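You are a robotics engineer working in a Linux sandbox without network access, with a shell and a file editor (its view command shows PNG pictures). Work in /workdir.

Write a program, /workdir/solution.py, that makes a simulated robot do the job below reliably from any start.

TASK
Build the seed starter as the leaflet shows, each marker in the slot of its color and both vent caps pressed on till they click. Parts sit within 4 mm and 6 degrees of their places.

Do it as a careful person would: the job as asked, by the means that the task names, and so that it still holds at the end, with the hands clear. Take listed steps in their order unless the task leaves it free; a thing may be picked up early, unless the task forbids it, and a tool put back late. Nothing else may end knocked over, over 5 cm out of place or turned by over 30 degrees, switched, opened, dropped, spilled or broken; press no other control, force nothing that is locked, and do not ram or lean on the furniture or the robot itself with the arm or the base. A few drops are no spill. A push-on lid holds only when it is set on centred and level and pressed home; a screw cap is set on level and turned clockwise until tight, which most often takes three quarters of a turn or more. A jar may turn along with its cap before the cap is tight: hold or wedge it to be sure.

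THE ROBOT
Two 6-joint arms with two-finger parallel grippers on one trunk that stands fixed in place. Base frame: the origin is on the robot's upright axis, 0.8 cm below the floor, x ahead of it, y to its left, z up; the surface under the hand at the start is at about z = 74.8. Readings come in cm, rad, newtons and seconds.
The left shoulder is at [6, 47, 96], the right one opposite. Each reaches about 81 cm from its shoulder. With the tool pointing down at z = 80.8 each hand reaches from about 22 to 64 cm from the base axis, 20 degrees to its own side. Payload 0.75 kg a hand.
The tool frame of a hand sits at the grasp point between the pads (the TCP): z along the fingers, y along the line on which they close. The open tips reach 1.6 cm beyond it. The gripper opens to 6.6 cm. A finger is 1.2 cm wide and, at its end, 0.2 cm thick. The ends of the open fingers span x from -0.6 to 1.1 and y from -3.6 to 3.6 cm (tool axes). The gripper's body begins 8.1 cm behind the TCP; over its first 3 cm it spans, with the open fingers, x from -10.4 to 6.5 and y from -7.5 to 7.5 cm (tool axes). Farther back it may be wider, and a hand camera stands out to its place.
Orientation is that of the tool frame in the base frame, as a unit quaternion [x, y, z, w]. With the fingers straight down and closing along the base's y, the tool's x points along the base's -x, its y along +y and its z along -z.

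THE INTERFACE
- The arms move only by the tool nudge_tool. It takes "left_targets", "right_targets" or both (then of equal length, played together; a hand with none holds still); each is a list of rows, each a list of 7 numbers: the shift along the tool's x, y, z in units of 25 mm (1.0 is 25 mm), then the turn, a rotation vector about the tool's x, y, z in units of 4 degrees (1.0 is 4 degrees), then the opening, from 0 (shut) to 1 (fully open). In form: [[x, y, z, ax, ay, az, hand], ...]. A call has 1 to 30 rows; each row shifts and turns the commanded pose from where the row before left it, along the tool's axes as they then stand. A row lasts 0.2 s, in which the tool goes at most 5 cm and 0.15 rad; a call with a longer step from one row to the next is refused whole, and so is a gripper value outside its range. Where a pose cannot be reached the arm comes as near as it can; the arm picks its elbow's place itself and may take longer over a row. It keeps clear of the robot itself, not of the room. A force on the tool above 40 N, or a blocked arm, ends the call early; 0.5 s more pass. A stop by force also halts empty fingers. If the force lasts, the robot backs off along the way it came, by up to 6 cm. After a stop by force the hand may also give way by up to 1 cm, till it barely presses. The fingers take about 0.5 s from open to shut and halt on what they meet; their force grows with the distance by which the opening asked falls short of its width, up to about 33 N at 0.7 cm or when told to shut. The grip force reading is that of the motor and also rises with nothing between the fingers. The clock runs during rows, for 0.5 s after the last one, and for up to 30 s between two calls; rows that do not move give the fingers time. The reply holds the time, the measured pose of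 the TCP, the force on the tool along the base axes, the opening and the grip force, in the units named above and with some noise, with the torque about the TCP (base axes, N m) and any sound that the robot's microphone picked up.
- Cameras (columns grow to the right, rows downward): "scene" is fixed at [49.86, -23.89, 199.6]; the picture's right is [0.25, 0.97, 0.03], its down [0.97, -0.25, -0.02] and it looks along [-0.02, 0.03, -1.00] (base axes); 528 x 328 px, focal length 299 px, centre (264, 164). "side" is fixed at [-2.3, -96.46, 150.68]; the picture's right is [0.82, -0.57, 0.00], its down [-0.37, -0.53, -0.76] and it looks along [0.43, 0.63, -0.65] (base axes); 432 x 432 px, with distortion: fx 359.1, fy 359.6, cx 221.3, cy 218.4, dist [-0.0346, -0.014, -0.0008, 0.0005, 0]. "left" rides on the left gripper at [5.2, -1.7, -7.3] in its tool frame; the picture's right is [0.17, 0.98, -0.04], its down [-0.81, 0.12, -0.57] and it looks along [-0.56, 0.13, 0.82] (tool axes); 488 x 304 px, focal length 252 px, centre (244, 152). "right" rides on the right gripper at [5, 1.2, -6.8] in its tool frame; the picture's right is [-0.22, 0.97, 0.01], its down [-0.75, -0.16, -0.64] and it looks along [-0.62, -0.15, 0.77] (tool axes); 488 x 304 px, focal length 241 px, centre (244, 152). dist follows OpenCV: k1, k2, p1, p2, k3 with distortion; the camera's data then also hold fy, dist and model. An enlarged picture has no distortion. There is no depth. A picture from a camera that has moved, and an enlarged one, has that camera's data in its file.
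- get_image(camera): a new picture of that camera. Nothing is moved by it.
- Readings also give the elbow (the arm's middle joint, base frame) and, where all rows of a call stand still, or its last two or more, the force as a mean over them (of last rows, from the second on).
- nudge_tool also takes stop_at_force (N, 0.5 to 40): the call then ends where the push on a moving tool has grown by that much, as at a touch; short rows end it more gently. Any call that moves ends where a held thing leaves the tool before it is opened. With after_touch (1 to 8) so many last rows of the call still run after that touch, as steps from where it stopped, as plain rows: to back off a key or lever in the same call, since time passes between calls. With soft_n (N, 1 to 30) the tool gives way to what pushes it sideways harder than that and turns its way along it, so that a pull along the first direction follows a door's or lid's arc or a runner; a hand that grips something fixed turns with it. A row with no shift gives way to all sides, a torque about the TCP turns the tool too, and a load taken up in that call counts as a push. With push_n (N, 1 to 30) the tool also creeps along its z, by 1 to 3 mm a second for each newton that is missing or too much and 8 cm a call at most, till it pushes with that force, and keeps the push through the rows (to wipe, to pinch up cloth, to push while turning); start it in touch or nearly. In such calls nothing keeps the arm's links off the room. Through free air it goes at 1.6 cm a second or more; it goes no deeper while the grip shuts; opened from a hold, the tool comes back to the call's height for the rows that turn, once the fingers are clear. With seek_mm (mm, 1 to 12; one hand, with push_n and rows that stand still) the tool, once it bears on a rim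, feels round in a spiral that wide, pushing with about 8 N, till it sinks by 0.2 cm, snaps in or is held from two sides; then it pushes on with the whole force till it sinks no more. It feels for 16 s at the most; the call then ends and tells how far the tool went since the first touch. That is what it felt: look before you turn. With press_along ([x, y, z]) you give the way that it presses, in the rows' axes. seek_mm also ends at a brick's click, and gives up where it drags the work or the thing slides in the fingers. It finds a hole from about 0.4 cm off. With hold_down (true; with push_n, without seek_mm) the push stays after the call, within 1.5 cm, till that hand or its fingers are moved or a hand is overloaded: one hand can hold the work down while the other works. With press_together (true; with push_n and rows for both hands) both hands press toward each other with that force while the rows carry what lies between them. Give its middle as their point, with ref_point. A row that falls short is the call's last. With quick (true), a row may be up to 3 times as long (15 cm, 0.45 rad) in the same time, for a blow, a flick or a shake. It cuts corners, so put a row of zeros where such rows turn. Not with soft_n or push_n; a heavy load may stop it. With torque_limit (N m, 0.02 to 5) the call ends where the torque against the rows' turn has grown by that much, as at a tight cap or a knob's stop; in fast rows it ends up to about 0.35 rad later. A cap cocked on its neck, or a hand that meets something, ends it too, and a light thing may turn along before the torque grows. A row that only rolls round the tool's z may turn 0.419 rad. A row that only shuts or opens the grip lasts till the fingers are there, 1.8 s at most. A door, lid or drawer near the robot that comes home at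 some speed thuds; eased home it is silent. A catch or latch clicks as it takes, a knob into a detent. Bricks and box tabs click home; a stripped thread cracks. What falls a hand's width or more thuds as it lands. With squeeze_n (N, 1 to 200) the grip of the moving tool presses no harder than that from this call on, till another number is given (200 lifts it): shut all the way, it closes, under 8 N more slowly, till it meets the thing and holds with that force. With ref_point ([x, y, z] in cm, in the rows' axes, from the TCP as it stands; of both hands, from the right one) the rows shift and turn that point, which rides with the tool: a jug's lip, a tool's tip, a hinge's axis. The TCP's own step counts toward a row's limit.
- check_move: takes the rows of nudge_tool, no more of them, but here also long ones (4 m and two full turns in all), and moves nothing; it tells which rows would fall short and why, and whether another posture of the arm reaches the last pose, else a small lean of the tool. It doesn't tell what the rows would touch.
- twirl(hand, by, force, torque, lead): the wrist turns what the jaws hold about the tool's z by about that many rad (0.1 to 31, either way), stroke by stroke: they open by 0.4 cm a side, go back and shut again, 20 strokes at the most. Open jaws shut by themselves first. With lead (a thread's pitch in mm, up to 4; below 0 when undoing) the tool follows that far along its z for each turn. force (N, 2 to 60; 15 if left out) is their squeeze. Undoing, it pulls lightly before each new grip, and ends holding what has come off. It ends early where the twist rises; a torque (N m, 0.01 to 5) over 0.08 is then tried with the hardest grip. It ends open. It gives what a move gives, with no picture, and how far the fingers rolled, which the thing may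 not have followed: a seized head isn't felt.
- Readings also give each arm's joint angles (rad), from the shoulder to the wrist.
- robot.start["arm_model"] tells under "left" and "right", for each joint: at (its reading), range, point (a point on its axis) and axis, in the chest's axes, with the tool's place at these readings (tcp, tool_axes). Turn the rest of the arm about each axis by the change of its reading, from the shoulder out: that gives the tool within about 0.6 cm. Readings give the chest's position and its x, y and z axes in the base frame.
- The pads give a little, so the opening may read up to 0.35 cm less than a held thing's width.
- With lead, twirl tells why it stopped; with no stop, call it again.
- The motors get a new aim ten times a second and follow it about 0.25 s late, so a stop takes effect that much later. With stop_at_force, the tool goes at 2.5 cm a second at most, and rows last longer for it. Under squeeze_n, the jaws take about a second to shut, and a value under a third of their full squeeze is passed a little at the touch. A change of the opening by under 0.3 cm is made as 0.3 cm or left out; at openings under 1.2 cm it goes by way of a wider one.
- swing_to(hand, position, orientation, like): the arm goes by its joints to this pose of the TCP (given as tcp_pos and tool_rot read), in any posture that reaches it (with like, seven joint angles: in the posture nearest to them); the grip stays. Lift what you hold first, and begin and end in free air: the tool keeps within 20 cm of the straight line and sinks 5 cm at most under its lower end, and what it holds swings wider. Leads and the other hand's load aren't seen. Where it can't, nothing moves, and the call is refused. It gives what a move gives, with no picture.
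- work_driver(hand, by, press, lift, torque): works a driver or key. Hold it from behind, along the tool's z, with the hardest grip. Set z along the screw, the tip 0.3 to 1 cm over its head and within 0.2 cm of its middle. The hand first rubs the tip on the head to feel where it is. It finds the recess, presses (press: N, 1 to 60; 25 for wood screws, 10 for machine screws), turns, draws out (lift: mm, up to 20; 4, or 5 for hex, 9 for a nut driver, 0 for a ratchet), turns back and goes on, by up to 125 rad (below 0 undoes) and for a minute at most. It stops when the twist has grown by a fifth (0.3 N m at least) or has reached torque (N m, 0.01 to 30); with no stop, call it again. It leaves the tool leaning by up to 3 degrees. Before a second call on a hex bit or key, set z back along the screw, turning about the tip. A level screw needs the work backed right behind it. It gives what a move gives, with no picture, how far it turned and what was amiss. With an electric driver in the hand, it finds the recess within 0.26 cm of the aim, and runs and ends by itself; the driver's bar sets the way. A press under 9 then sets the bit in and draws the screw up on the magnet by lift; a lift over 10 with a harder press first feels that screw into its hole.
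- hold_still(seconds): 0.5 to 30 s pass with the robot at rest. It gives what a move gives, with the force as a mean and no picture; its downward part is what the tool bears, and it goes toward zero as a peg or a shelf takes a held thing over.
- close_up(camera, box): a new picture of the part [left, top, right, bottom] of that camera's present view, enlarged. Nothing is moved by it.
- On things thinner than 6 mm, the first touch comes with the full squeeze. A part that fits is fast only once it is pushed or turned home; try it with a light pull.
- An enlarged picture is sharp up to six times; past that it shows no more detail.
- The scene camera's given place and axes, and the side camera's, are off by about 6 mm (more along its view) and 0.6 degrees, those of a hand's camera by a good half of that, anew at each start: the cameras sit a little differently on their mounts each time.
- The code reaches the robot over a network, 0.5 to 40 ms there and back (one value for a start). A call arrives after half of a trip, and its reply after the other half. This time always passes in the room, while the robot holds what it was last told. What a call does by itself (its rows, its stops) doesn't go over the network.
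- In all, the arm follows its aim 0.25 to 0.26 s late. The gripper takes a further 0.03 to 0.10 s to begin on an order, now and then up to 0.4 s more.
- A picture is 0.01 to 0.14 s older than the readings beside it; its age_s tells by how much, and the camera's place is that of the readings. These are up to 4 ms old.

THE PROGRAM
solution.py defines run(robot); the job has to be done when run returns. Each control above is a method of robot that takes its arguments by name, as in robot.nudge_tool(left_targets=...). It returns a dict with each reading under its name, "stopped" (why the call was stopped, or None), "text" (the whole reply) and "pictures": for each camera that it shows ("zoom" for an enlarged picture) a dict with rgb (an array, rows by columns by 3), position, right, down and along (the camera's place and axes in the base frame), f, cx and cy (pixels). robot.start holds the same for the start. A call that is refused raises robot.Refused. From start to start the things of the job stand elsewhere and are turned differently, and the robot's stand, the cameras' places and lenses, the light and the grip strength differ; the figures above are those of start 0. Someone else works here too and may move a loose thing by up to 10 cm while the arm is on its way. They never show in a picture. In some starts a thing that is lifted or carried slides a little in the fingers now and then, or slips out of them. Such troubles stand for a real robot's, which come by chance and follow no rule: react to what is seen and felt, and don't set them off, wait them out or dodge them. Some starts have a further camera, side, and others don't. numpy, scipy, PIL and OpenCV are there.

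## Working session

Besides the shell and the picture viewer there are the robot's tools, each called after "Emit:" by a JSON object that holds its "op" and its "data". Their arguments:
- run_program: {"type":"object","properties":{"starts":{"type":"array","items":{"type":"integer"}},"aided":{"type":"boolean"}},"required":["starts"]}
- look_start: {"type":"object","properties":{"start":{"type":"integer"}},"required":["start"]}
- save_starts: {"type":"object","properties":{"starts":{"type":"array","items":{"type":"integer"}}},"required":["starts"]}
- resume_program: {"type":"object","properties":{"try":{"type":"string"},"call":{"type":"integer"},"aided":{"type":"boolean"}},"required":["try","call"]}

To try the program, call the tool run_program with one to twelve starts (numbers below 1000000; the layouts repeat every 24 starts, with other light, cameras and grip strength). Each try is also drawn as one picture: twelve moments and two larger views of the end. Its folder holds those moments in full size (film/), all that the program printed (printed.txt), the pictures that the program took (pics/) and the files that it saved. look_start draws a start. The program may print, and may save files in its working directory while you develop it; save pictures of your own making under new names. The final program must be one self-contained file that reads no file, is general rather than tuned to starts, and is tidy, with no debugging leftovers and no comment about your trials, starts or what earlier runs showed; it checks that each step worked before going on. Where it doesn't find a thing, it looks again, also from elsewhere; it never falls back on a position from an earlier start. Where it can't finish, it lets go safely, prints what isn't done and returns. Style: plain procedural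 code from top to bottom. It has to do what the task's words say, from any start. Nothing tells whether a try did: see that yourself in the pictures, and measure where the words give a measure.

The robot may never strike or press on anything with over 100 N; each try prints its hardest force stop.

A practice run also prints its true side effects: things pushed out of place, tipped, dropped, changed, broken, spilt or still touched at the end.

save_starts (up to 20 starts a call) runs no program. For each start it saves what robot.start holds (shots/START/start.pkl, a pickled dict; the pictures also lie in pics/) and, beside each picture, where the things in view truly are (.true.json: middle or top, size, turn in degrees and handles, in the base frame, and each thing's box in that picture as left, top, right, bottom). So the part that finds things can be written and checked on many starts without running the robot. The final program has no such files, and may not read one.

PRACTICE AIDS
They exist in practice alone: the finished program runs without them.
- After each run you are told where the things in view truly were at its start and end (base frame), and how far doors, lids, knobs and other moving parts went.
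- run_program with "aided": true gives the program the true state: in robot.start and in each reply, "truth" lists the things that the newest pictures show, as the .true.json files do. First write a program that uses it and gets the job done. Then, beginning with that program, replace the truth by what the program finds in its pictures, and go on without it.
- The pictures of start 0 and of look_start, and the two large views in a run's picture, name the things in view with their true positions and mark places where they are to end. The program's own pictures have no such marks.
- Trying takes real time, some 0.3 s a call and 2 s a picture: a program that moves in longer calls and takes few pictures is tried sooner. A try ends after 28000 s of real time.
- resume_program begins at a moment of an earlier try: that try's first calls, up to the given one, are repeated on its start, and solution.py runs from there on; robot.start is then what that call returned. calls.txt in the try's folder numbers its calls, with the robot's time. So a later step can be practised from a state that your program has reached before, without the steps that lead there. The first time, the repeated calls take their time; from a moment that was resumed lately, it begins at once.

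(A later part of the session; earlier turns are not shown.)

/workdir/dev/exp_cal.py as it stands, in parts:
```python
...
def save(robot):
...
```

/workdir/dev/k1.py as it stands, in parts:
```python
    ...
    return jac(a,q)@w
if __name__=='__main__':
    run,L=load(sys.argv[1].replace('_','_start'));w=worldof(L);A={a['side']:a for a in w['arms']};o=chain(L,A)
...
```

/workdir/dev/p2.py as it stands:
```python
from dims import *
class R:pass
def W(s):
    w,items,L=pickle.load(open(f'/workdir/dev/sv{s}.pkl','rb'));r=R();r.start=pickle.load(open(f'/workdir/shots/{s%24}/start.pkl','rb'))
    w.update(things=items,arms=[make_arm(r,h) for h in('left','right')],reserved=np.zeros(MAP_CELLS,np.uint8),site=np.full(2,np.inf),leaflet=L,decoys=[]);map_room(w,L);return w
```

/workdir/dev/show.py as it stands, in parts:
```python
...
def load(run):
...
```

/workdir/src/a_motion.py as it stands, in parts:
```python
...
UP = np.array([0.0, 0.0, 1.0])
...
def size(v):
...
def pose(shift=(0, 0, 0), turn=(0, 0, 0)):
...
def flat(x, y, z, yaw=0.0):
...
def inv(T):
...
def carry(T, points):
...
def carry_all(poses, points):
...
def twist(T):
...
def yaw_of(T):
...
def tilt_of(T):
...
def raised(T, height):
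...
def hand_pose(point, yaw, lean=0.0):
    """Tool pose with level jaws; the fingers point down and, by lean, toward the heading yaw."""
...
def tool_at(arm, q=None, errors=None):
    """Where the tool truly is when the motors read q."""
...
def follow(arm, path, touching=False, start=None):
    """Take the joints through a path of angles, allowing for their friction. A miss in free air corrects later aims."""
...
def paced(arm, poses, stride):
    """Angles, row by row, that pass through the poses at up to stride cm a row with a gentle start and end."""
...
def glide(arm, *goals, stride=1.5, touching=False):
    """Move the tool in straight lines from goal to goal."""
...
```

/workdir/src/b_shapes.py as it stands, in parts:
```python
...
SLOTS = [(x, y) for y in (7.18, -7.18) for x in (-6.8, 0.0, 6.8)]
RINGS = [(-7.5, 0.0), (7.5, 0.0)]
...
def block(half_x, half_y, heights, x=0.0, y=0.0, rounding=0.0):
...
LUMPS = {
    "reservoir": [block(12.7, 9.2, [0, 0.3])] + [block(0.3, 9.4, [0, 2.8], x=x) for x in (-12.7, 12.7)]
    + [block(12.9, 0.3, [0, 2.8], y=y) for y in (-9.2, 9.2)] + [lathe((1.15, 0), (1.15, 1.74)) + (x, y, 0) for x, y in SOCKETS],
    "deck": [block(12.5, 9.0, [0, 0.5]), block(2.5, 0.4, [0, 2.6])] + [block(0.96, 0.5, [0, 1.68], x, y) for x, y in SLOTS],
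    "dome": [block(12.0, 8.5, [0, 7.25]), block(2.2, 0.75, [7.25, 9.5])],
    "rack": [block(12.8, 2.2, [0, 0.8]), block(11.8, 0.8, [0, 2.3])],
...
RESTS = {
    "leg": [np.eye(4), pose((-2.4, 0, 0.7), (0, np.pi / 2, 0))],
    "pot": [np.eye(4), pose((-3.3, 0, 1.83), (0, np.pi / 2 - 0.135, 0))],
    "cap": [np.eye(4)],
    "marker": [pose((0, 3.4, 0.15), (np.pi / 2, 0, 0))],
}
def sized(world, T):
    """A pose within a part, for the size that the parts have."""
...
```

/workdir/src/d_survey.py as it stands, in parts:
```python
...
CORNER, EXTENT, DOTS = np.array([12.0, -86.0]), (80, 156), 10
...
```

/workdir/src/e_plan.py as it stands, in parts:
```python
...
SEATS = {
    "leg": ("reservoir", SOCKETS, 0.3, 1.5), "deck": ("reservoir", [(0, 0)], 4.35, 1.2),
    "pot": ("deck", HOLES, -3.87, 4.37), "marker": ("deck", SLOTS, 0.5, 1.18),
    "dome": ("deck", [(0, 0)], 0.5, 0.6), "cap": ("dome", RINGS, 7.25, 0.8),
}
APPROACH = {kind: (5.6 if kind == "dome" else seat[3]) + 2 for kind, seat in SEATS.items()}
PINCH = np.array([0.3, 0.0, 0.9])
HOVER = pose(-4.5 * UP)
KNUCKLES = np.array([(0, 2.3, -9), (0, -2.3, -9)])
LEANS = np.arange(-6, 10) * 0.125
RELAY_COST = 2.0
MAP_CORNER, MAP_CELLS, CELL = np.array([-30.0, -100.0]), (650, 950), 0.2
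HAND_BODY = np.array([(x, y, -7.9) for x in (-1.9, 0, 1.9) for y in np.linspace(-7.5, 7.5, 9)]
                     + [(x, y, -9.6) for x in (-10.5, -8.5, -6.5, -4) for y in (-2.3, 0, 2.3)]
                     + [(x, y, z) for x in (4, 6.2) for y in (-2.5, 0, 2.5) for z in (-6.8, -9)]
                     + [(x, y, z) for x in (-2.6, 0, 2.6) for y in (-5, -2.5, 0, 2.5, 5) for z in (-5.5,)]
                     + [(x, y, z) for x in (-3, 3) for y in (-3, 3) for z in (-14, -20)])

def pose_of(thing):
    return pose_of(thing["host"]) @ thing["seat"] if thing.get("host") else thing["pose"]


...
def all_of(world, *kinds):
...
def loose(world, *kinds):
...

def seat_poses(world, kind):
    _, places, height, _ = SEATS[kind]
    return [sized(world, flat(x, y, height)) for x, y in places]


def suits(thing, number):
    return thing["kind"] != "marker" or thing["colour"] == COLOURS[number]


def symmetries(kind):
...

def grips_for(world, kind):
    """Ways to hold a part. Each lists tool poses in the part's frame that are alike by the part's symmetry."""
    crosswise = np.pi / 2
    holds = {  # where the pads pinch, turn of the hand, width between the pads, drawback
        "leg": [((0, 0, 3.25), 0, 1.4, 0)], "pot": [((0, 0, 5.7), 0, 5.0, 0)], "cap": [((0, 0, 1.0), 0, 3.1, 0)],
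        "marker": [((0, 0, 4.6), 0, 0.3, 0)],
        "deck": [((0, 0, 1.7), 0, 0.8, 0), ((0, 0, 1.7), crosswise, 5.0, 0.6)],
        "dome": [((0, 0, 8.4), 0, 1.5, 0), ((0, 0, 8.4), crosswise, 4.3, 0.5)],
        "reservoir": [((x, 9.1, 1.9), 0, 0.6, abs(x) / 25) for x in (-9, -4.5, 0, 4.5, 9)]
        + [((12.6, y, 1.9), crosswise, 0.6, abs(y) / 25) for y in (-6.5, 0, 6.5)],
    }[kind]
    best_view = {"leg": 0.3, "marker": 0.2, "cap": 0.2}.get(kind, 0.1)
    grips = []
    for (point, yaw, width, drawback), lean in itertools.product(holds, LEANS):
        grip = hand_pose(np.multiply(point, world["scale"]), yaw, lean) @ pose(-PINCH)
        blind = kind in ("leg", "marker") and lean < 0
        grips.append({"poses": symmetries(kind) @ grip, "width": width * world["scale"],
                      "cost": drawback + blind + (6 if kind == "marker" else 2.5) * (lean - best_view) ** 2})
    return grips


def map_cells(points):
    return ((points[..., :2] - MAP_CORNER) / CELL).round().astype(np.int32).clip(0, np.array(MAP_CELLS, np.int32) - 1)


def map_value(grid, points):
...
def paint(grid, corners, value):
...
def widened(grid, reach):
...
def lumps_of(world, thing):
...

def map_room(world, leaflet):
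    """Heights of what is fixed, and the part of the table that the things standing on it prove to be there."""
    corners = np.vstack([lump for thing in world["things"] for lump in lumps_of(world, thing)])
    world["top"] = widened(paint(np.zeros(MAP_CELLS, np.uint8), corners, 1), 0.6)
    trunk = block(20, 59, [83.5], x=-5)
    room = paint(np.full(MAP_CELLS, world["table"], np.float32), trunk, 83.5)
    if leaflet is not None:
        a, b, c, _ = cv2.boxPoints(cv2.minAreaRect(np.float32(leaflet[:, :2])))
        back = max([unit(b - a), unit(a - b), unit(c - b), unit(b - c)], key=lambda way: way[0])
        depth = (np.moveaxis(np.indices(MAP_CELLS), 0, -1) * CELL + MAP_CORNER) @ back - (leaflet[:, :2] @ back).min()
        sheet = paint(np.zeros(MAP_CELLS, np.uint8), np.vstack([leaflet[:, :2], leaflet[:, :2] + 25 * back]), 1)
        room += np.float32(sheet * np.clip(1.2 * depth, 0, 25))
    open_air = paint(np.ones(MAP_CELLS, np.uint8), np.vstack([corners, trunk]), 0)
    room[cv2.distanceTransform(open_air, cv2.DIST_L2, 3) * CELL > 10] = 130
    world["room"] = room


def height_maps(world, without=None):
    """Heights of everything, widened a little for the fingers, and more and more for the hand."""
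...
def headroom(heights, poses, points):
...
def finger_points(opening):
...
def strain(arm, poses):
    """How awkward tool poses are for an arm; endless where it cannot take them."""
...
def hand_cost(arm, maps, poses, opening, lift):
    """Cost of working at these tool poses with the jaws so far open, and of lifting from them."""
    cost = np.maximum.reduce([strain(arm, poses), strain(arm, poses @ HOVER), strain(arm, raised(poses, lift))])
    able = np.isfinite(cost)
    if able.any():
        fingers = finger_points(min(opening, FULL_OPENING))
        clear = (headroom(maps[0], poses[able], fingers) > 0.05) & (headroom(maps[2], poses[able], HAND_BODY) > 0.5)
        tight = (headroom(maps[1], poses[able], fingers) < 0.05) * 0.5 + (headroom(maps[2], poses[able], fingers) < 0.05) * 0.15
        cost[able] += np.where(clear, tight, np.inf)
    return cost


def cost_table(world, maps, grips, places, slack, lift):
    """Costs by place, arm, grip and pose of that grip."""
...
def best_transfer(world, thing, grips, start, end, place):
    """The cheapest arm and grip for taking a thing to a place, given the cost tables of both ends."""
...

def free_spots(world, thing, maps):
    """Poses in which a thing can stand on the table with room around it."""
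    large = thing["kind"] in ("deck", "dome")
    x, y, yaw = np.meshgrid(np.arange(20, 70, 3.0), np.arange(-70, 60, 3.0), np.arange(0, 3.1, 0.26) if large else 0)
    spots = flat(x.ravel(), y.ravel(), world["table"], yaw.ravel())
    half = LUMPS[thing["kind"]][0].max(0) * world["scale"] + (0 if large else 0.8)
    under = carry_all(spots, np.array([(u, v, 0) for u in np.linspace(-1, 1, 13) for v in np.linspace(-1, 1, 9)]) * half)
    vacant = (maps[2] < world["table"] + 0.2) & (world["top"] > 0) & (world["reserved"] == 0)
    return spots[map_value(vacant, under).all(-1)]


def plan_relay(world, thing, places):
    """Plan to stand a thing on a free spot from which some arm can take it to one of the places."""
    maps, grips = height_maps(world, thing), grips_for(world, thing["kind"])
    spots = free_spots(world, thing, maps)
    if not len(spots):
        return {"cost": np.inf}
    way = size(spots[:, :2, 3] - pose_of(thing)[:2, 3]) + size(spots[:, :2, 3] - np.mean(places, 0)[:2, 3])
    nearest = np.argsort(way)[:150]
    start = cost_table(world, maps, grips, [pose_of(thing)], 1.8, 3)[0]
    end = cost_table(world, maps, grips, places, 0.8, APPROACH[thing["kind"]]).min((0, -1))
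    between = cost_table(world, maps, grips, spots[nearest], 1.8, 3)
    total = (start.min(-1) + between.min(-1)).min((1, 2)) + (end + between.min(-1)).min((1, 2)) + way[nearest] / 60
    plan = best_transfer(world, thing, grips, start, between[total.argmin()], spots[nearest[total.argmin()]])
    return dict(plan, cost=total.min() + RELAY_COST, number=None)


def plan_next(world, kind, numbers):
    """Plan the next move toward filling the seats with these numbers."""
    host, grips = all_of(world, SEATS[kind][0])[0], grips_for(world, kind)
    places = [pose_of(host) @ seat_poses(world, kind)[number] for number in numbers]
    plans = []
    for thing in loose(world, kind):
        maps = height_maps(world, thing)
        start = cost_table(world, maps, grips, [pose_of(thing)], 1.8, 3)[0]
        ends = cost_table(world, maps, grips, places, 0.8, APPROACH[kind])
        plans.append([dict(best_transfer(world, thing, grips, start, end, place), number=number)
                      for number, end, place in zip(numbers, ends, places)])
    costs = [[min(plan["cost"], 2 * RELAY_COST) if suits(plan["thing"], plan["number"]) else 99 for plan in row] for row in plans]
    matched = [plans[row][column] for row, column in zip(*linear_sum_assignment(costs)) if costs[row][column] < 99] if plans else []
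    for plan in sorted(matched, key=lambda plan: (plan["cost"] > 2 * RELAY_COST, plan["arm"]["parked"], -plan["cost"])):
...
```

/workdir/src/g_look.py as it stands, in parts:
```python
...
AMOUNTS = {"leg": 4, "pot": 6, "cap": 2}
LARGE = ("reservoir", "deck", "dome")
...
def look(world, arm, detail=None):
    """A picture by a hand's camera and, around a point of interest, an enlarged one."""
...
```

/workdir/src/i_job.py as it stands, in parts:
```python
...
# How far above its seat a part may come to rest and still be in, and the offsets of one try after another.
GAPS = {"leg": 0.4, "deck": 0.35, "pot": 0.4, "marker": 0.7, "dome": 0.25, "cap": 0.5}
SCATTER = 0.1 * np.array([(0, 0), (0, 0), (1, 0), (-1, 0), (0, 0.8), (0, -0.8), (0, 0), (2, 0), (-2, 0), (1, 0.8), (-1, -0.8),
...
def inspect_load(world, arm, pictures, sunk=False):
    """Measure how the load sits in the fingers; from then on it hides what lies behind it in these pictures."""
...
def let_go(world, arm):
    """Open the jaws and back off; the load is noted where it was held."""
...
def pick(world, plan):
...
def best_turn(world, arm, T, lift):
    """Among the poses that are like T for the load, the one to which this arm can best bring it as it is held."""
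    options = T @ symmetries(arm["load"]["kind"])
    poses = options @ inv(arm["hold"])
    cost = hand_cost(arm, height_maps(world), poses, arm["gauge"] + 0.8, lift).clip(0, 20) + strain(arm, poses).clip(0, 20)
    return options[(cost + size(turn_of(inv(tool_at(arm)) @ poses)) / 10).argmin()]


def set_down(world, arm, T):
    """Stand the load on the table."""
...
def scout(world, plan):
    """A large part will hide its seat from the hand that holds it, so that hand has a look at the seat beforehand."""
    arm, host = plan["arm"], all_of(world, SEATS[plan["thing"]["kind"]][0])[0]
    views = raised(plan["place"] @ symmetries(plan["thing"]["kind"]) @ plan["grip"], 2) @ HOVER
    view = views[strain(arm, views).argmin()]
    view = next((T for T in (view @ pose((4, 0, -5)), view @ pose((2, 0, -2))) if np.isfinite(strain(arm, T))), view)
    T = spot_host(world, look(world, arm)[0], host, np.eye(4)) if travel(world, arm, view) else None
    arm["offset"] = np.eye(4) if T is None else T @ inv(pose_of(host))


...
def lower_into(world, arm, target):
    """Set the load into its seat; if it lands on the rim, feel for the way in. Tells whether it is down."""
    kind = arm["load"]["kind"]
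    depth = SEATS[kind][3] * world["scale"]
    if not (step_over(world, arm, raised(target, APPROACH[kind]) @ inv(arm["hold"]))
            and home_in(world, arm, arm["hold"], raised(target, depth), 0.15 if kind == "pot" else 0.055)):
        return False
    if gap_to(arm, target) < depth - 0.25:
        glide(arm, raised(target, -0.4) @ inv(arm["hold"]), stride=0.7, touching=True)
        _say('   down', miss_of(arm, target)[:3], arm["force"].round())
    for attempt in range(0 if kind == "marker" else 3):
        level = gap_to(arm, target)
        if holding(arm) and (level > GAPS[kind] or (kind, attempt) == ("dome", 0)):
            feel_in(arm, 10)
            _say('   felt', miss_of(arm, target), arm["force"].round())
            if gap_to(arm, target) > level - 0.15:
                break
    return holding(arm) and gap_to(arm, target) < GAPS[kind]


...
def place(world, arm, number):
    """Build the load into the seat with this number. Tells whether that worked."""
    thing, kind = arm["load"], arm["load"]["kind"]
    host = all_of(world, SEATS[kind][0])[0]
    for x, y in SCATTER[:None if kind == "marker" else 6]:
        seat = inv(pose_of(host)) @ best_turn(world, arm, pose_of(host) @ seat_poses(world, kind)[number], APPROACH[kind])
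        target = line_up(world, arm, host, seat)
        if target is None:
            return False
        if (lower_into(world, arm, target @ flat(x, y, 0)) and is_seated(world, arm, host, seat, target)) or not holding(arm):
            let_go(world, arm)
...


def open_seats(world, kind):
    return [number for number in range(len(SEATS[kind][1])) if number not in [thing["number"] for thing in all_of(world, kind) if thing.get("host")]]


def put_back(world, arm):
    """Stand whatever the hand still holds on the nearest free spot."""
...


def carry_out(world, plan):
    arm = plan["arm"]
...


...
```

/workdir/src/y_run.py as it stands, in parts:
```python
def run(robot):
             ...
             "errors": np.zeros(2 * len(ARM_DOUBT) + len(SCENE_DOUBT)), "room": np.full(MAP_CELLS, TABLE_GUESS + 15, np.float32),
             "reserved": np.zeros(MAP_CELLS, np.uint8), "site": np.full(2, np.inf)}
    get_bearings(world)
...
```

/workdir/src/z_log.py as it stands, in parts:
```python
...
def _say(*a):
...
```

```bash
cd /workdir && ./ed <<'E'
ed('e',
'''PINCH = np''','''# A pot is held so far down that it has to be let go a little above its seat.
DROP = {"pot": 1.0}
PINCH = np''',
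'LEANS = np.arange(-6, 10) * 0.125\n','',
('def seat_poses','def suits'),'''def host_for(world, kind):
    return all_of(world, SEATS[kind][0])[0]


def seat_poses(world, kind):
    _, places, height, _ = SEATS[kind]
    return [sized(world, flat(x, y, height)) for x, y in places]


def open_seats(world, kind):
    filled = [thing["number"] for thing in all_of(world, kind) if thing.get("host")]
    return [number for number in range(len(SEATS[kind][1])) if number not in filled]


def is_lying(thing):
    return tilt_of(pose_of(thing)) > 0.8


''',
('def grips_for','def map_cells'),'''def grips_for(world, thing, sliding=False):
    """Ways to hold a part. Each lists tool poses in the part's frame that are alike by the part's symmetry."""
    kind, lying = thing["kind"], is_lying(thing)
    leans = np.arange(-5, 7) if kind in LARGE else np.arange(-7, 14) if lying else np.arange(-6, 10)
    best_view = {"leg": 0.3, "marker": 0.2, "cap": 0.2}.get(kind, 0.1)
    grips = []
    for (point, yaw, width, drawback), lean in itertools.product((TOW_HOLDS if sliding else HOLDS)[kind], leans / 8):
        grip = hand_pose(np.multiply(point, world["scale"]), yaw, lean) @ pose(-PINCH - 0.4 * (lying and kind == "leg") * UP)
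        blind = kind in ("leg", "marker") and lean < 0
        slant = (2.5 if kind in AMOUNTS else 6) * (lean - best_view) ** 2
        grips.append({"poses": symmetries(kind) @ grip, "width": width * world["scale"], "cost": drawback + blind + min(slant, 5)})
    return grips


''',
'''def pose_of(thing):''','''# Where the pads pinch a part to lift it or to slide it, the turn of the hand, the width between the pads, a drawback.
CROSSWISE = np.pi / 2
HOLDS = {
    "leg": [((0, 0, 3.25), 0, 1.4, 0)], "pot": [((0, 0, 4.6), 0, 4.9, 0)], "cap": [((0, 0, 1.0), 0, 3.1, 0)],
    "marker": [((0, 0, 4.6), 0, 0.3, 0)],
    "deck": [((0, 0, 1.55), 0, 0.8, 0), ((0, 0, 1.55), CROSSWISE, 5.0, 0.6)],
    "dome": [((0, 0, 8.3), 0, 1.5, 0), ((0, 0, 8.3), CROSSWISE, 4.3, 0.5)],
}
TOW_HOLDS = {
    "reservoir": [((x, 9.1, 1.9), 0, 0.6, abs(x) / 25) for x in (-9, -4.5, 0, 4.5, 9)]
    + [((12.6, y, 1.9), CROSSWISE, 0.6, abs(y) / 25) for y in (-6.5, 0, 6.5)],
    "deck": HOLDS["deck"] + [((x, y, 1.55), yaw, width, 0.3) for x, y in SLOTS[:3] for yaw, width in ((0, 1.0), (CROSSWISE, 1.9))],
    "dome": HOLDS["dome"] + [((*RINGS[0], 8.2), yaw, 2.2, 0.6) for yaw in np.arange(0, 6.2, 0.52)],
}


def pose_of(thing):''',
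'''    able = np.isfinite(cost)
    if able.any():''','''    cost += 20 * poses[..., 2, 1] ** 2
    able = np.isfinite(cost)
    if able.any():''',
('def free_spots',''),'''def free_spots(world, thing, maps):
    """Poses in which a thing can rest on the table with room around it: standing, and lying if it lies now."""
    kind, spots = thing["kind"], []
    vacant = (maps[2] < world["table"] + 0.2) & (world["top"] > 0)
    for rest in RESTS[kind] if is_lying(thing) else [np.eye(4)]:
        half = abs(carry(rest, LUMPS[kind][0])).max(0) * world["scale"] + 0.8 * (kind not in LARGE)
        x, y, yaw = np.meshgrid(np.arange(20, 70, 2.5), np.arange(-70, 60, 2.5), np.arange(0, 6.2, 0.52) if np.ptp(half[:2]) > 0.5 else 0)
        feet = flat(x.ravel(), y.ravel(), world["table"], yaw.ravel())
        under = carry_all(feet, np.array([(u, v, 0) for u in np.linspace(-1, 1, 13) for v in np.linspace(-1, 1, 9)]) * half)
        spots += list(feet[map_value(vacant, under).all(-1)] @ sized(world, rest))
    return np.reshape(spots, (-1, 4, 4))


def plan_relay(world, thing, place, coming=()):
    """Plan to set a small thing on a free spot from which some arm can take it to the place, past the things to come."""
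    maps, grips = height_maps(world, thing), grips_for(world, thing)
    later = height_maps(dict(world, things=[*world["things"], *coming]), thing)
    spots = free_spots(world, thing, later)
    if not len(spots):
        return None
    way = size((spots - pose_of(thing))[:, :2, 3]) + size((spots - place)[:, :2, 3])
    nearest = np.argsort(way + 25 * tilt_of(spots))[:400]
    start = cost_table(world, maps, grips, [pose_of(thing)], 1.8, 3)[0]
    end = cost_table(world, maps, grips, [place], 0.8, APPROACH[thing["kind"]])[0].min(-1)
    between = cost_table(world, later, grips, spots[nearest], 1.8, 3)
    total = (start.min(-1) + between.min(-1)).min((1, 2)) + (end + between.min(-1)).min((1, 2)) + way[nearest] / 60
    plan = best_transfer(world, thing, grips, start, between[total.argmin()], spots[nearest[total.argmin()]])
    return dict(plan, cost=total.min()) if np.isfinite(total.min()) else None


def plan_slide(world, thing, cost_at):
    """Plan to slide a large part to where cost_at is low, and name the small things in the way. None if it had better stay."""
    half = np.vstack(LUMPS[thing["kind"]]).max(0)[:2] * world["scale"]
    x, y, yaw = np.meshgrid(np.arange(-24, 7, 1.5), np.arange(-18, 19, 1.5), np.arange(-7, 8) * 0.2)
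    moves = np.c_[x.ravel(), y.ravel(), yaw.ravel()]
    ways = np.r_[thing["pose"][:2, 3], yaw_of(thing["pose"])] + np.linspace(0, 1, 9)[:, None] * moves[:, None]
    ways = flat(ways[..., 0], ways[..., 1], world["table"], ways[..., 2])
    able = ~moves.any(1) | map_value(world["top"], carry_all(ways[:, -1], block(*half - 1.5, [0]))).all(-1)
    ways, cost = ways[able], (size(moves * [1, 1, 15]) / 25 + moves.any(1) * 1.5)[able]
    others, backward, blocks = [other for other in loose(world, *LUMPS) if other is not thing], inv(ways), []
    for other in others:
        beyond = abs(carry_all(backward, lumps_of(world, other)[0])[..., :2]) - half + 1
        gaps = size(beyond.clip(0)).min(-1) - 1
        blocks.append(gaps.min(1) < min(1.3, gaps[0, 0] - 0.1))
        cost += np.where(blocks[-1], RELAY_COST if other["kind"] in AMOUNTS and can_take(world, other) else np.inf, 0)
    able = np.isfinite(cost)
    cost[able] += cost_at(ways[able, -1])
    grips = grips_for(world, thing, sliding=True)
    for index in np.argsort(cost)[:min(able.sum(), 60)]:
        if np.allclose(ways[index, 0], ways[index, -1]):
            break
        staying = [other for other, blocked in zip(others, blocks) if not blocked[index]]
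        table = cost_table(world, height_maps(dict(world, things=staying)), grips, ways[index], 1.8, 1).max(0)
        a, g, k = np.unravel_index(table.argmin(), table.shape)
        if table.min() < 2.5:
            return {"thing": thing, "arm": world["arms"][a], "grip": grips[g]["poses"][k], "width": grips[g]["width"],
                    "way": ways[index], "blocking": [other for other, blocked in zip(others, blocks) if blocked[index]]}
    return None


def can_take(world, thing, coming=()):
    maps = height_maps(dict(world, things=[*world["things"], *coming]), thing)
    return cost_table(world, maps, grips_for(world, thing), [pose_of(thing)], 1.8, 3).min() < (2.5 if coming else np.inf)


def seating_costs(world, kind, grips, places):
    """How awkward it would be to set a part at these places, by arm and grip, with nothing in the way."""
    costs = np.zeros(places.shape[:-2] + (2, len(grips)))
    for (a, arm), (g, grip) in itertools.product(enumerate(world["arms"]), enumerate(grips)):
        if kind in AMOUNTS:
            x, y, z = np.moveaxis(places[..., None, :3, 3], -1, 0)
            poses = flat(x, y, z, np.arctan2(y - arm["shoulder"][1], x - arm["shoulder"][0])) @ grip["poses"][0]
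        else:
            poses = places[..., None, :, :] @ grip["poses"]
        costs[..., a, g] = np.maximum(strain(arm, poses), strain(arm, raised(poses, APPROACH[kind]))).min(-1) + grip["cost"] / 2
    return costs


def building_cost(world, sites):
    """How hard the rest of the job would be with the reservoir at each of these sites."""
    total, frames = np.zeros(len(sites)), {"reservoir": sites}
    for kind, (host, *_) in SEATS.items():
        seats, things = frames[host][:, None] @ seat_poses(world, kind), [thing for thing in loose(world, kind) if not is_lying(thing)]
        frames[kind], costs = seats[:, 0], np.zeros((len(sites), len(things), seats.shape[1]))
        if not things:
            continue
        grips = grips_for(world, things[0])
        ends = seating_costs(world, kind, grips, flat(1, 0, 0) @ seats)
        for row, thing in enumerate(things):
            start = cost_table(world, height_maps(world, thing), grips, [thing["pose"]], 1.8, 3)[0].min(-1)
            nearest = np.argmin([size(arm["shoulder"] - thing["pose"][:3, 3]) for arm in world["arms"]])
            detour = ends.min((2, 3)) + RELAY_COST if kind in AMOUNTS else ends[:, :, nearest].min(2) + 2 * RELAY_COST if kind in LARGE else 40
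            costs[:, row] = np.minimum((ends + start).min((2, 3)), detour).clip(0, 40)
            costs[:, row, [not suits(thing, number) for number in range(seats.shape[1])]] = 99
        total += [table[linear_sum_assignment(table)].sum() for table in costs]
    return total


def clear_for(world, slide, site):
    """Plan to move a small thing that is in the way of a slide, or that the finished build would put out of reach. Else the slide."""
    track = [dict(slide["thing"], pose=T) for T in slide["way"]] if slide else []
    for thing in loose(world, *AMOUNTS):
        build = {"kind": "dome" if thing["kind"] == "cap" else "deck", "pose": raised(site, 5.5 * world["scale"])}
        blocking = slide and any(thing is other for other in slide["blocking"])
        if blocking or not can_take(world, thing, [build]):
            relay = plan_relay(world, thing, raised(site, 8), track + [build])
            if relay:
                return relay
    return None if slide and slide["blocking"] else slide


def plan_site(world):
    """Plan the next move that brings the reservoir and the parts within good reach. None when they are."""
    reservoir = all_of(world, "reservoir")[0]
    slide = plan_slide(world, reservoir, lambda sites: building_cost(world, sites))
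    return clear_for(world, slide, slide["way"][-1] if slide else reservoir["pose"])


def plan_detour(world, direct):
    """A first move that makes an awkward transfer easier, or None."""
    thing, place = direct["thing"], direct["place"]
    if thing["kind"] in LARGE:
        maps, grips = height_maps(world, thing), grips_for(world, thing)
        end = cost_table(world, maps, grips, [place], 0.8, APPROACH[thing["kind"]])[0].min(-1)
        slide = plan_slide(world, thing, lambda poses: (cost_table(world, maps, grips, poses, 1.8, 3).min(-1) + end).min((1, 2)).clip(0, 40))
        return slide and clear_for(world, slide, all_of(world, "reservoir")[0]["pose"])
    relay = plan_relay(world, thing, place) if thing["kind"] in AMOUNTS else None
    return relay if relay and (is_lying(thing) or relay["cost"] + RELAY_COST < direct["cost"]) else None


def plan_next(world, kind):
    """Plan the next move toward filling the open seats for this kind of part."""
    numbers, plans = open_seats(world, kind), []
    places = [raised(pose_of(host_for(world, kind)) @ seat_poses(world, kind)[number], DROP.get(kind, 0)) for number in numbers]
    for thing in loose(world, kind):
        maps, grips = height_maps(world, thing), grips_for(world, thing)
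        start = cost_table(world, maps, grips, [pose_of(thing)], 1.8, 3)[0]
        ends = cost_table(world, maps, grips, places, 0.8, APPROACH[kind])
        plans.append([dict(best_transfer(world, thing, grips, start, end, place), number=number)
                      for number, end, place in zip(numbers, ends, places)])
    costs = [[min(plan["cost"], 2 * RELAY_COST) if suits(plan["thing"], plan["number"]) else 99 for plan in row] for row in plans]
    matched = [plans[row][column] for row, column in zip(*linear_sum_assignment(costs)) if costs[row][column] < 99] if plans else []
    for plan in sorted(matched, key=lambda plan: (plan["cost"] < 2 * RELAY_COST and plan["arm"]["parked"], -plan["cost"])):
        detour = (plan["cost"] > 2 * RELAY_COST or is_lying(plan["thing"])) and plan_detour(world, plan)
        if detour or np.isfinite(plan["cost"]):
            return detour or plan
    return None


''',
('def map_room','    trunk = '),'''def map_room(world, leaflet):
    """Heights of what is fixed, and the part of the table that the things seen on it prove to be there."""
    corners = np.vstack([world["corners"]] + [lump for thing in world["things"] for lump in lumps_of(world, thing)])
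    world["corners"] = corners[cv2.convexHull(np.float32(corners[:, :2]), returnPoints=False)[:, 0]]
    world["top"] = widened(paint(np.zeros(MAP_CELLS, np.uint8), corners, 1), 0.6)
''')
ed('i',
('def open_seats','def put_back'),'',
('def carry_out',''),'''def slide(world, arm, way):
    """Draw the load over the table."""
    done = follow(arm, paced(arm, np.array([tool_at(arm), *(raised(way[1:], 0.25) @ inv(arm["hold"]))]), 0.9), touching=True)
    _say('   slid', twist(inv(way[-1]) @ tool_at(arm) @ arm["hold"]), arm["force"].round())
    glide(arm, raised(tool_at(arm), -0.3), touching=True)
    thing = let_go(world, arm)
    thing["pose"] = flat(*thing["pose"][:2, 3], world["table"], yaw_of(thing["pose"]))
    survey(world)
    return done


def carry_out(world, plan):
    arm = plan["arm"]
    if plan["thing"]["kind"] in LARGE and "number" in plan:
        scout(world, plan)
    if not pick(world, plan):
        return False
    if "way" in plan:
        return slide(world, arm, plan["way"])
    done = glide(arm, raised(tool_at(arm), 2.6), stride=0.9)
    if done:
        inspect_load(world, arm, look(world, arm))
        done = place(world, arm, plan["number"]) if "number" in plan else set_down(world, arm, plan["place"])
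    if not done:
        put_back(world, arm)
    return done


def fill_seats(world, kind):
    """Build in all parts of a kind. After each mishap, look everything over anew."""
    for _ in range(8):
        survey(world)
        sited = kind not in ("leg", "deck")
        for _ in range(24):
            plan = None if sited else plan_site(world)
            sited = not plan
            plan = plan or plan_next(world, kind)
            if not (plan and carry_out(world, plan)):
                break
            if not open_seats(world, kind):
                return True
    return False


''',
'arm, host = plan["arm"], all_of(world, SEATS[plan["thing"]["kind"]][0])[0]','arm, host = plan["arm"], host_for(world, plan["thing"]["kind"])',
'    host = all_of(world, SEATS[kind][0])[0]\n','    host = host_for(world, kind)\n',
'''        seat = inv(pose_of(host)) @ best_turn(world, arm, pose_of(host) @ seat_poses(world, kind)[number], APPROACH[kind])''',
'''        frame = raised(pose_of(host), DROP.get(kind, 0))
        seat = inv(frame) @ best_turn(world, arm, frame @ seat_poses(world, kind)[number], APPROACH[kind])''',
'raised(target, -0.4) @ inv','raised(target, DROP.get(kind, 0) - 0.4) @ inv',
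'"pot": 0.4,','"pot": 1.4,',
'''    options = T @ symmetries(arm["load"]["kind"])''','''    options = T @ symmetries(arm["load"]["kind"])''')
ed('y','"reserved": np.zeros(MAP_CELLS, np.uint8), "site": np.full(2, np.inf)}','"corners": np.zeros((0, 3))}')
E
cd dev; sed -i 's/reserved=np.zeros(MAP_CELLS,np.uint8),site=np.full(2,np.inf)/corners=np.zeros((0,3))/' p2.py; cat > p1.py <<'E'
from p2 import *
import time,dims
def flow(w):
    txt=[]
    def carry_out(w,q):
        t=q['thing'];k=t['kind'];a=q['arm']['side'][0].upper()+'%d'%round((np.pi-tilt_of(q['grip']))/.125)
        if 'way' in q:
            txt.append('%s%s>%s'%(k[:3],a,np.r_[q['way'][-1][:2,3],np.degrees(yaw_of(inv(t['pose'])@q['way'][-1]))].round().astype(int).tolist()));t['pose']=q['way'][-1]
        elif 'number' in q:
            txt.append(a+'x'*int(k[0]=='d' and q['width']>3)+'!'*int(q['cost']>4));t.update(host=host_for(w,k),seat=seat_poses(w,k)[q['number']],number=q['number'])
        else: txt.append(k[0]+a+'~'+'_'*int(tilt_of(q['place'])>.5));t['pose']=q['place']
        for b in w['arms']:b['parked']=b is not q['arm']
        return True
    n=[0]
    def survey(w):
        n[0]+=1
        if n[0]>1:raise StopIteration
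    dims.carry_out=carry_out;dims.survey=survey
    for kind in SEATS:
        txt.append(' '+kind[:2]+':');n[0]=0
        try:fill_seats(w,kind)
        except StopIteration:txt.append('FAIL');break
    return ''.join(txt).replace(', ',',')
if __name__=='__main__':
  for s in map(int,sys.argv[1:]):
    t0=time.time();print(s%24,flow(W(s)),'%.0fs'%(time.time()-t0),flush=True)
E
cat > pp <<'E'
cd /workdir/dev; python3 p1.py $(seq 24 35) > /tmp/p1a.txt 2>&1 & python3 p1.py $(seq 36 47) > /tmp/p1b.txt 2>&1; wait; cat /tmp/p1a.txt /tmp/p1b.txt | cut -c1-200
E
chmod +x pp; python3 p1.py 27 38
```

```text
3  le:cL5~cR4~resR1>[42,-2,-34]R5R2R2FAIL 17s
14  le:lR1~cR1~resR1>[40,-10,11]R2R0R1R2 de:FAIL 14s
```

```bash
cd /workdir/dev; cat >> p2.py <<'E'
def why(w,t,T=None,slack=1.8,lift=3):
    maps=height_maps(w,t);T=pose_of(t) if T is None else T
    for a in w['arms']:
        o=[]
        for g in grips_for(w,t):
            P=T@g['poses'];c=np.stack([strain(a,P),strain(a,P@HOVER),strain(a,raised(P,lift))],1);k=c.clip(0,50).sum(1).argmin()
            if np.isfinite(c[k]).any():
                pts=carry(P[k],HAND_BODY);h=pts[:,2]-map_value(maps[2],pts)
                o.append('%d:%s f%.1f b%.1f%s'%(round((np.pi-tilt_of(g['poses'][0]))*8),c[k].round(1).tolist(),headroom(maps[0],P[k],finger_points(g['width']+slack)),h.min(),HAND_BODY[h.argmin()].tolist() if h.min()<.5 else ''))
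        print('  ',a['side'],' | '.join(o[-7:]).replace(', ',','))
E
python3 - <<'E'
from p1 import *
w=W(27);flow(w);why(w,loose(w,'leg')[0])
w=W(38);flow(w);t=loose(w,'deck')[0];why(w,t);why(w,t,pose_of(w['things'][0])@seat_poses(w,'deck')[0],.8,3.2)
E
```

```text
   left 6:[inf,0.6,inf] f2.2 b-2.7[-10.5,-2.3,-9.6] | 5:[inf,0.9,inf] f2.4 b3.2 | 6:[inf,0.3,inf] f2.4 b2.1 | 7:[inf,0.7,0.8] f2.4 b-0.4[6.2,-2.5,-9.0] | 8:[inf,0.7,1.0] f2.5 b-2.6[6.2,2.5,-9.0] | 9:[inf,0.7,1.1] f2.5 b-4.0[6.2,2.5,-9.0]
   right 6:[inf,0.8,inf] f2.2 b0.8 | 6:[inf,0.4,inf] f2.4 b3.6 | 7:[inf,0.6,inf] f2.4 b3.7 | 8:[inf,0.7,inf] f2.5 b2.5 | 9:[inf,0.8,inf] f2.5 b0.2[3.0,-3.0,-14.0]
   left 3:[0.8,0.6,0.7] f0.9 b1.3 | 2:[1.9,1.1,1.8] f1.0 b3.0 | 2:[inf,0.7,inf] f1.0 b7.4 | 3:[0.4,0.1,0.2] f0.9 b6.8 | 4:[0.2,0.0,0.1] f0.9 b5.7 | 5:[0.2,0.1,0.1] f0.9 b0.0[6.2,2.5,-9.0] | 6:[0.6,0.5,0.4] f0.9 b-1.3[6.2,2.5,-9.0]
   right 
   left 3:[inf,1.1,inf] f4.9 b7.0 | 4:[0.9,0.3,0.9] f4.8 b6.3 | 5:[0.5,0.3,0.4] f4.8 b3.2 | 6:[0.5,0.4,0.5] f4.8 b2.0 | 5:[1.7,0.9,1.7] f4.8 b8.2 | 5:[inf,0.9,inf] f4.8 b6.0 | 6:[1.4,0.8,1.2] f4.8 b4.8
   right 0:[0.0,0.0,0.0] f5.0 b12.1 | 1:[0.0,0.0,0.0] f4.9 b11.8 | 2:[0.1,0.1,0.1] f4.9 b9.2 | 3:[0.1,0.2,0.2] f4.9 b8.2 | 4:[0.2,0.3,0.3] f4.8 b7.1 | 5:[0.3,0.4,0.4] f4.8 b6.0 | 6:[0.4,0.5,0.5] f4.8 b4.8
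```

```bash
cd /workdir && ./ed <<'E'
ed('a','[2.6, 1.38, 2.7','[2.6, 1.405, 2.7')
ed('e',
'''    "leg": [((0, 0, 3.25), 0, 1.4, 0)], "pot": [((0, 0, 4.6), 0, 4.9, 0)], "cap": [((0, 0, 1.0), 0, 3.1, 0)],
''','''    "leg": [((0, 0, 3.25), 0, 1.4, 0), ((0, 0, 3.65), 0, 1.4, BY_THE_TIPS)],
    "pot": [((0, 0, 4.6), 0, 4.9, 0), ((0, 0, 5.4), 0, 5.0, 0.7), ((0, 0, 5.75), 0, 5.0, BY_THE_TIPS)],
    "cap": [((0, 0, 1.0), 0, 3.1, 0), ((0, 0, 0.95), 0, 3.1, BY_THE_TIPS)],
''','CROSSWISE = np.pi / 2','CROSSWISE, BY_THE_TIPS = np.pi / 2, 1.5',
'0.4 * (lying and kind == "leg") * UP','0.4 * (drawback == BY_THE_TIPS) * UP')
E
cd dev; python3 - <<'E'
from p1 import *
import dims
for s in (27,33,40):
    w=W(s);print(flow(w),[round(min(size(t['pose'][:2,3]-a['shoulder'][:2]) for a in w['arms']),1) for t in loose(w,'leg','pot')])
w=W(38);ps=dims.plan_slide;pr=dims.plan_relay
def f(world,t,c):
    def g(P):
        r=c(P);print(t['kind'],len(P),np.sort(r)[:3]);return r
    p=ps(world,t,g);print('  ',p and (twist(p['way'][-1])[[0,1,5]],len(p['blocking'])));return p
dims.plan_slide=f;print(flow(w))
E
```

```text
 le:lL7~cL5~cR4~resR1>[42,-2,-34]R5R2R2L1 de:L2x po:L2L3L2L0L2R1 ma:R4R3R1R1R1R1 do:R5 ca:R1L2 []
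 le:pL8~cR2~resR1>[42,1,-11]R5R0R3L5 de:L1 po:L4L2L3L0L0L1 ma:R6R3R3R1R1R1 do:domR4>[65,-31,11]R2 ca:R4R1 []
 le:lL7~cR1~resR1>[46,-6,-11]R3R1R1L4 de:L4 po:L3L3L1R4R1R1 ma:R5R2R1R1R1R1 do:R1 ca:R1L2 []
reservoir 75 [12.006 13.181 13.3  ]
   (array([40.373, -9.85 ,  1.456]), 2)
reservoir 75 [11.936 13.145 13.257]
   (array([40.373, -9.85 ,  1.456]), 1)
reservoir 75 [11.892 13.102 13.214]
   (array([40.373, -9.85 ,  1.456]), 0)
reservoir 29 [11.892 13.102 13.214]
   None
reservoir 29 [11.501 12.669 12.683]
   None
deck 603 [1.856 1.897 1.921]
   (array([60.32 , 17.283, -1.226]), 1)
deck 603 [1.827 1.842 1.843]
   (array([57.32 , 17.283, -1.426]), 0)
 le:lR1~cR1~resR1>[40,-10,11]R0R1R2R2 de:pL6~decL0>[57,17,23]L4 po:L5L3L3L1R4R4 ma:R2R1R1R1R1R1 do:R1 ca:R4R2
```

```bash
cd /workdir && dev/pp
```

```text
0  le:pR1~pR1~pR1~resR1>[41,-8,-34]R3R0R0R3 de:L4x po:L3L2L2R2R0R1 ma:R2R2R1R1R1R1 do:R1 ca:R1L3 64s
1  le:lR2~cR2~resR0>[45,-3,0]R5R4R1R2 de:L3x po:L4L4L3L2L1R5 ma:R5R3R2R1R1R1 do:R2 ca:R4L2 58s
2  le:resR1>[43,-8,23]R1R1R2L2 de:L4 po:L4L3L1R3R3R1 ma:R3R2R1R1R1R1 do:R1 ca:R2R1 33s
3  le:lL7~cL5~cR4~resR1>[42,-2,-34]R5R2R2L1 de:L2x po:L2L3L2L0L2R1 ma:R4R3R1R1R1R1 do:R5 ca:R1L2 41s
4  le:pL1~resR0>[53,0,34]lR2~R2R2L5L3 de:L3x po:L5L5L3L3L3R4 ma:R7R6R4R4R2R2 do:domR6>[68,-28,57]R4 ca:R2L4 49s
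5  le:pL3~lR2~cL0~resL1>[45,7,57]lR4~R2R2L4L3 de:L1 po:L3L1L0L1L1L0 ma:R7!R6R4R4R2R2 do:domR5>[66,-23,-57]R4 ca:R2L1 45s
6  le:pL1~resR1>[35,1,11]R5R4R0R1 de:L3 po:L4L1L1L1L1L1 ma:R4R2R2R1R1R1 do:R1 ca:L5L1 31s
7  le:pL1~lL2~cR1~cL2~resL0>[43,4,0]L2R5R3R1 de:L1 po:L6L1L2L0L1L1 ma:R5R3R3R1R1FAIL 47s
8  le:pR3~resR1>[37,-1,11]R6R6R1R1 de:L3 po:L2L0L1L1L1R1 ma:R3R1R1R1R1R1 do:R1 ca:R2L1 36s
9  le:pL8~cR2~resR1>[42,1,-11]R5R0R3L5 de:L1 po:L4L2L3L0L0L1 ma:R6R3R3R1R1R1 do:domR4>[65,-31,11]R2 ca:R4R1 45s
10  le:pL1~cR1~resR1>[44,-2,34]R4R1R2L2 de:L2x po:L4L1L1L1R3R2 ma:R4R3R2R1R1R1 do:R2 ca:R4R1 71s
11  le:resL1>[41,-2,23]L6R4R2R2 de:L2x po:L3L3L3L1L1L1 ma:R4R2R2R1R1R1 do:R2 ca:R4R0 24s
12  le:resL1>[40,1,-34]L5L1R2R2 de:L3x po:L2L2L1L0L1L1 ma:R4R3R1R1R2R1 do:R2 ca:L5L1 28s
13  le:cR1~resR1>[34,-11,11]R3R1R1R2 de:L4 po:L3L2L1R4R3R1 ma:R2R1R1R1R1R1 do:R1 ca:R2L3 29s
14  le:lR1~cR1~resR1>[40,-10,11]R0R1R2R2 de:pL6~decL0>[57,17,23]L4 po:L5L3L3L1R4R4 ma:R2R1R1R1R1R1 do:R1 ca:R4R2 34s
15  le:lR2~cL1~cL4~resR1>[41,1,-34]R5R2R2L4 de:L1 po:L1L1L0L2L2R2 ma:R4R3R2R1R1R1 do:R2 ca:L3L1 54s
16  le:lL7~cR1~resR1>[46,-6,-11]R3R1R1L4 de:L4 po:L3L3L1R4R1R1 ma:R5R2R1R1R1R1 do:R1 ca:R1L2 32s
17  le:pR1~pL0~resL1>[37,3,80]L3R4R2R2 de:L1 po:L1L0L0L1L1R1 ma:R4R3R2R1R1R1 do:R3 ca:R4R1 56s
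18  le:pR1~lR7~resR1>[44,-6,-34]R4R2R2R3 de:decL4>[68,26,-11]L4x po:L4L3L1R5R1R1 ma:R3R2R1R1R1R1 do:R1 ca:L5L3 52s
19  le:cR1~cR2~resR1>[42,-14,-23]R2R1R2R2 de:decL2>[67,18,-11]L6x! po:L4L4R4R4R3R1 ma:R1R1R1R1R1R1 do:R1 ca:R1R2 52s
20  le:lL2~cL2~resL1>[41,-2,-23]resL1>[41,-3,11]L3R1R1R3 de:L2x po:L4L3L2L2L1L1 ma:R5R2R1R1R1R1 do:R5x ca:R3L2 39s
21  le:lR1~resR1>[41,-3,-11]R4R3R1R1 de:L1 po:L3L3L1L1L0R2 ma:R4R2R1R1R1R1 do:R1 ca:R1L2 39s
22  le:resL1>[42,-6,0]R3R1R1R2 de:L3x po:L4L4L3L2L1R4 ma:R4R2R1R1R1R1 do:R3 ca:R2L2 20s
23  le:pL1~lR1~resR1>[38,-3,-23]R4R1R1R3 de:L3x po:L4L3L3L1L1L1 ma:R3R1R1R1R1R1 do:R1x ca:R1L3 50s
```

```bash
cd /workdir/dev; cat > p3.py <<'E'
from p1 import *
ims=[]
for s in map(int,sys.argv[1:]):
    w=W(s);im=cv2.resize(np.array(Image.open(f'/workdir/pics/sv{s}.png')),(780,400),interpolation=cv2.INTER_AREA)
    px=lambda P:np.int32((P[:,:2]-CORNER)[:,::-1]*5)
    cv2.polylines(im,[px(w['corners'])],True,(0,255,255),1)
    print(s%24,flow(w));cv2.polylines(im,[cv2.convexHull(px(lumps_of(w,w['things'][0])[0]))],True,(255,0,0),2);ims.append(im)
Image.fromarray(np.vstack([np.hstack(ims[k:k+2]) for k in range(0,len(ims),2)])).save('/workdir/pics/a.png')
E
python3 p3.py 31 29 >/dev/null
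```

```text
(no output)
```

View /workdir/pics/a.png

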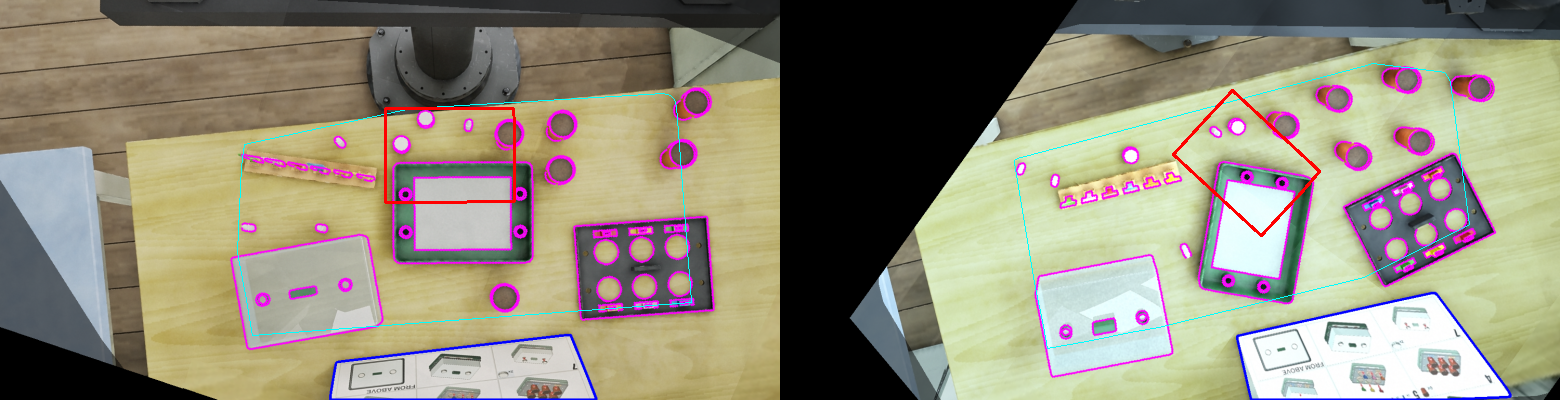

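```bash
cd /workdir && python3 - <<'E'
import sys;sys.path.insert(0,'dev')
from dims import *
for r in ['030_start11','030_start8','030_start10','030_start1','030_start2','030_start6','027_start1','026_start1','025_start1']:
    L=pickle.load(open('runs/%s/log.pkl'%r,'rb'));last={};o=[]
    for n,w in L['worlds'][1:]:
        w=pickle.loads(w)
        for t in w['things']:
            if t['kind'] in LARGE+('rack',) and not t.get('host'):
                p=np.r_[t['pose'][:2,3],np.degrees(yaw_of(t['pose']))];k=t['kind']
                if k in last and size((p-last[k])[:2])>2:o.append((n,k,(p-last[k]).round().tolist()))
                last[k]=p
    print(r,o)
E
```

```text
030_start11 [(128, 'reservoir', [-3.0, 1.0, 21.0])]
030_start8 [(123, 'reservoir', [-11.0, -2.0, 10.0])]
030_start10 [(155, 'reservoir', [-15.0, -2.0, 0.0])]
030_start1 [(121, 'reservoir', [-10.0, -2.0, -1.0])]
030_start2 []
030_start6 [(116, 'reservoir', [-9.0, -3.0, 9.0])]
027_start1 [(124, 'reservoir', [-10.0, -2.0, -1.0])]
026_start1 [(105, 'reservoir', [-10.0, -2.0, -1.0])]
025_start1 [(106, 'reservoir', [3.0, 7.0, -1.0])]
```

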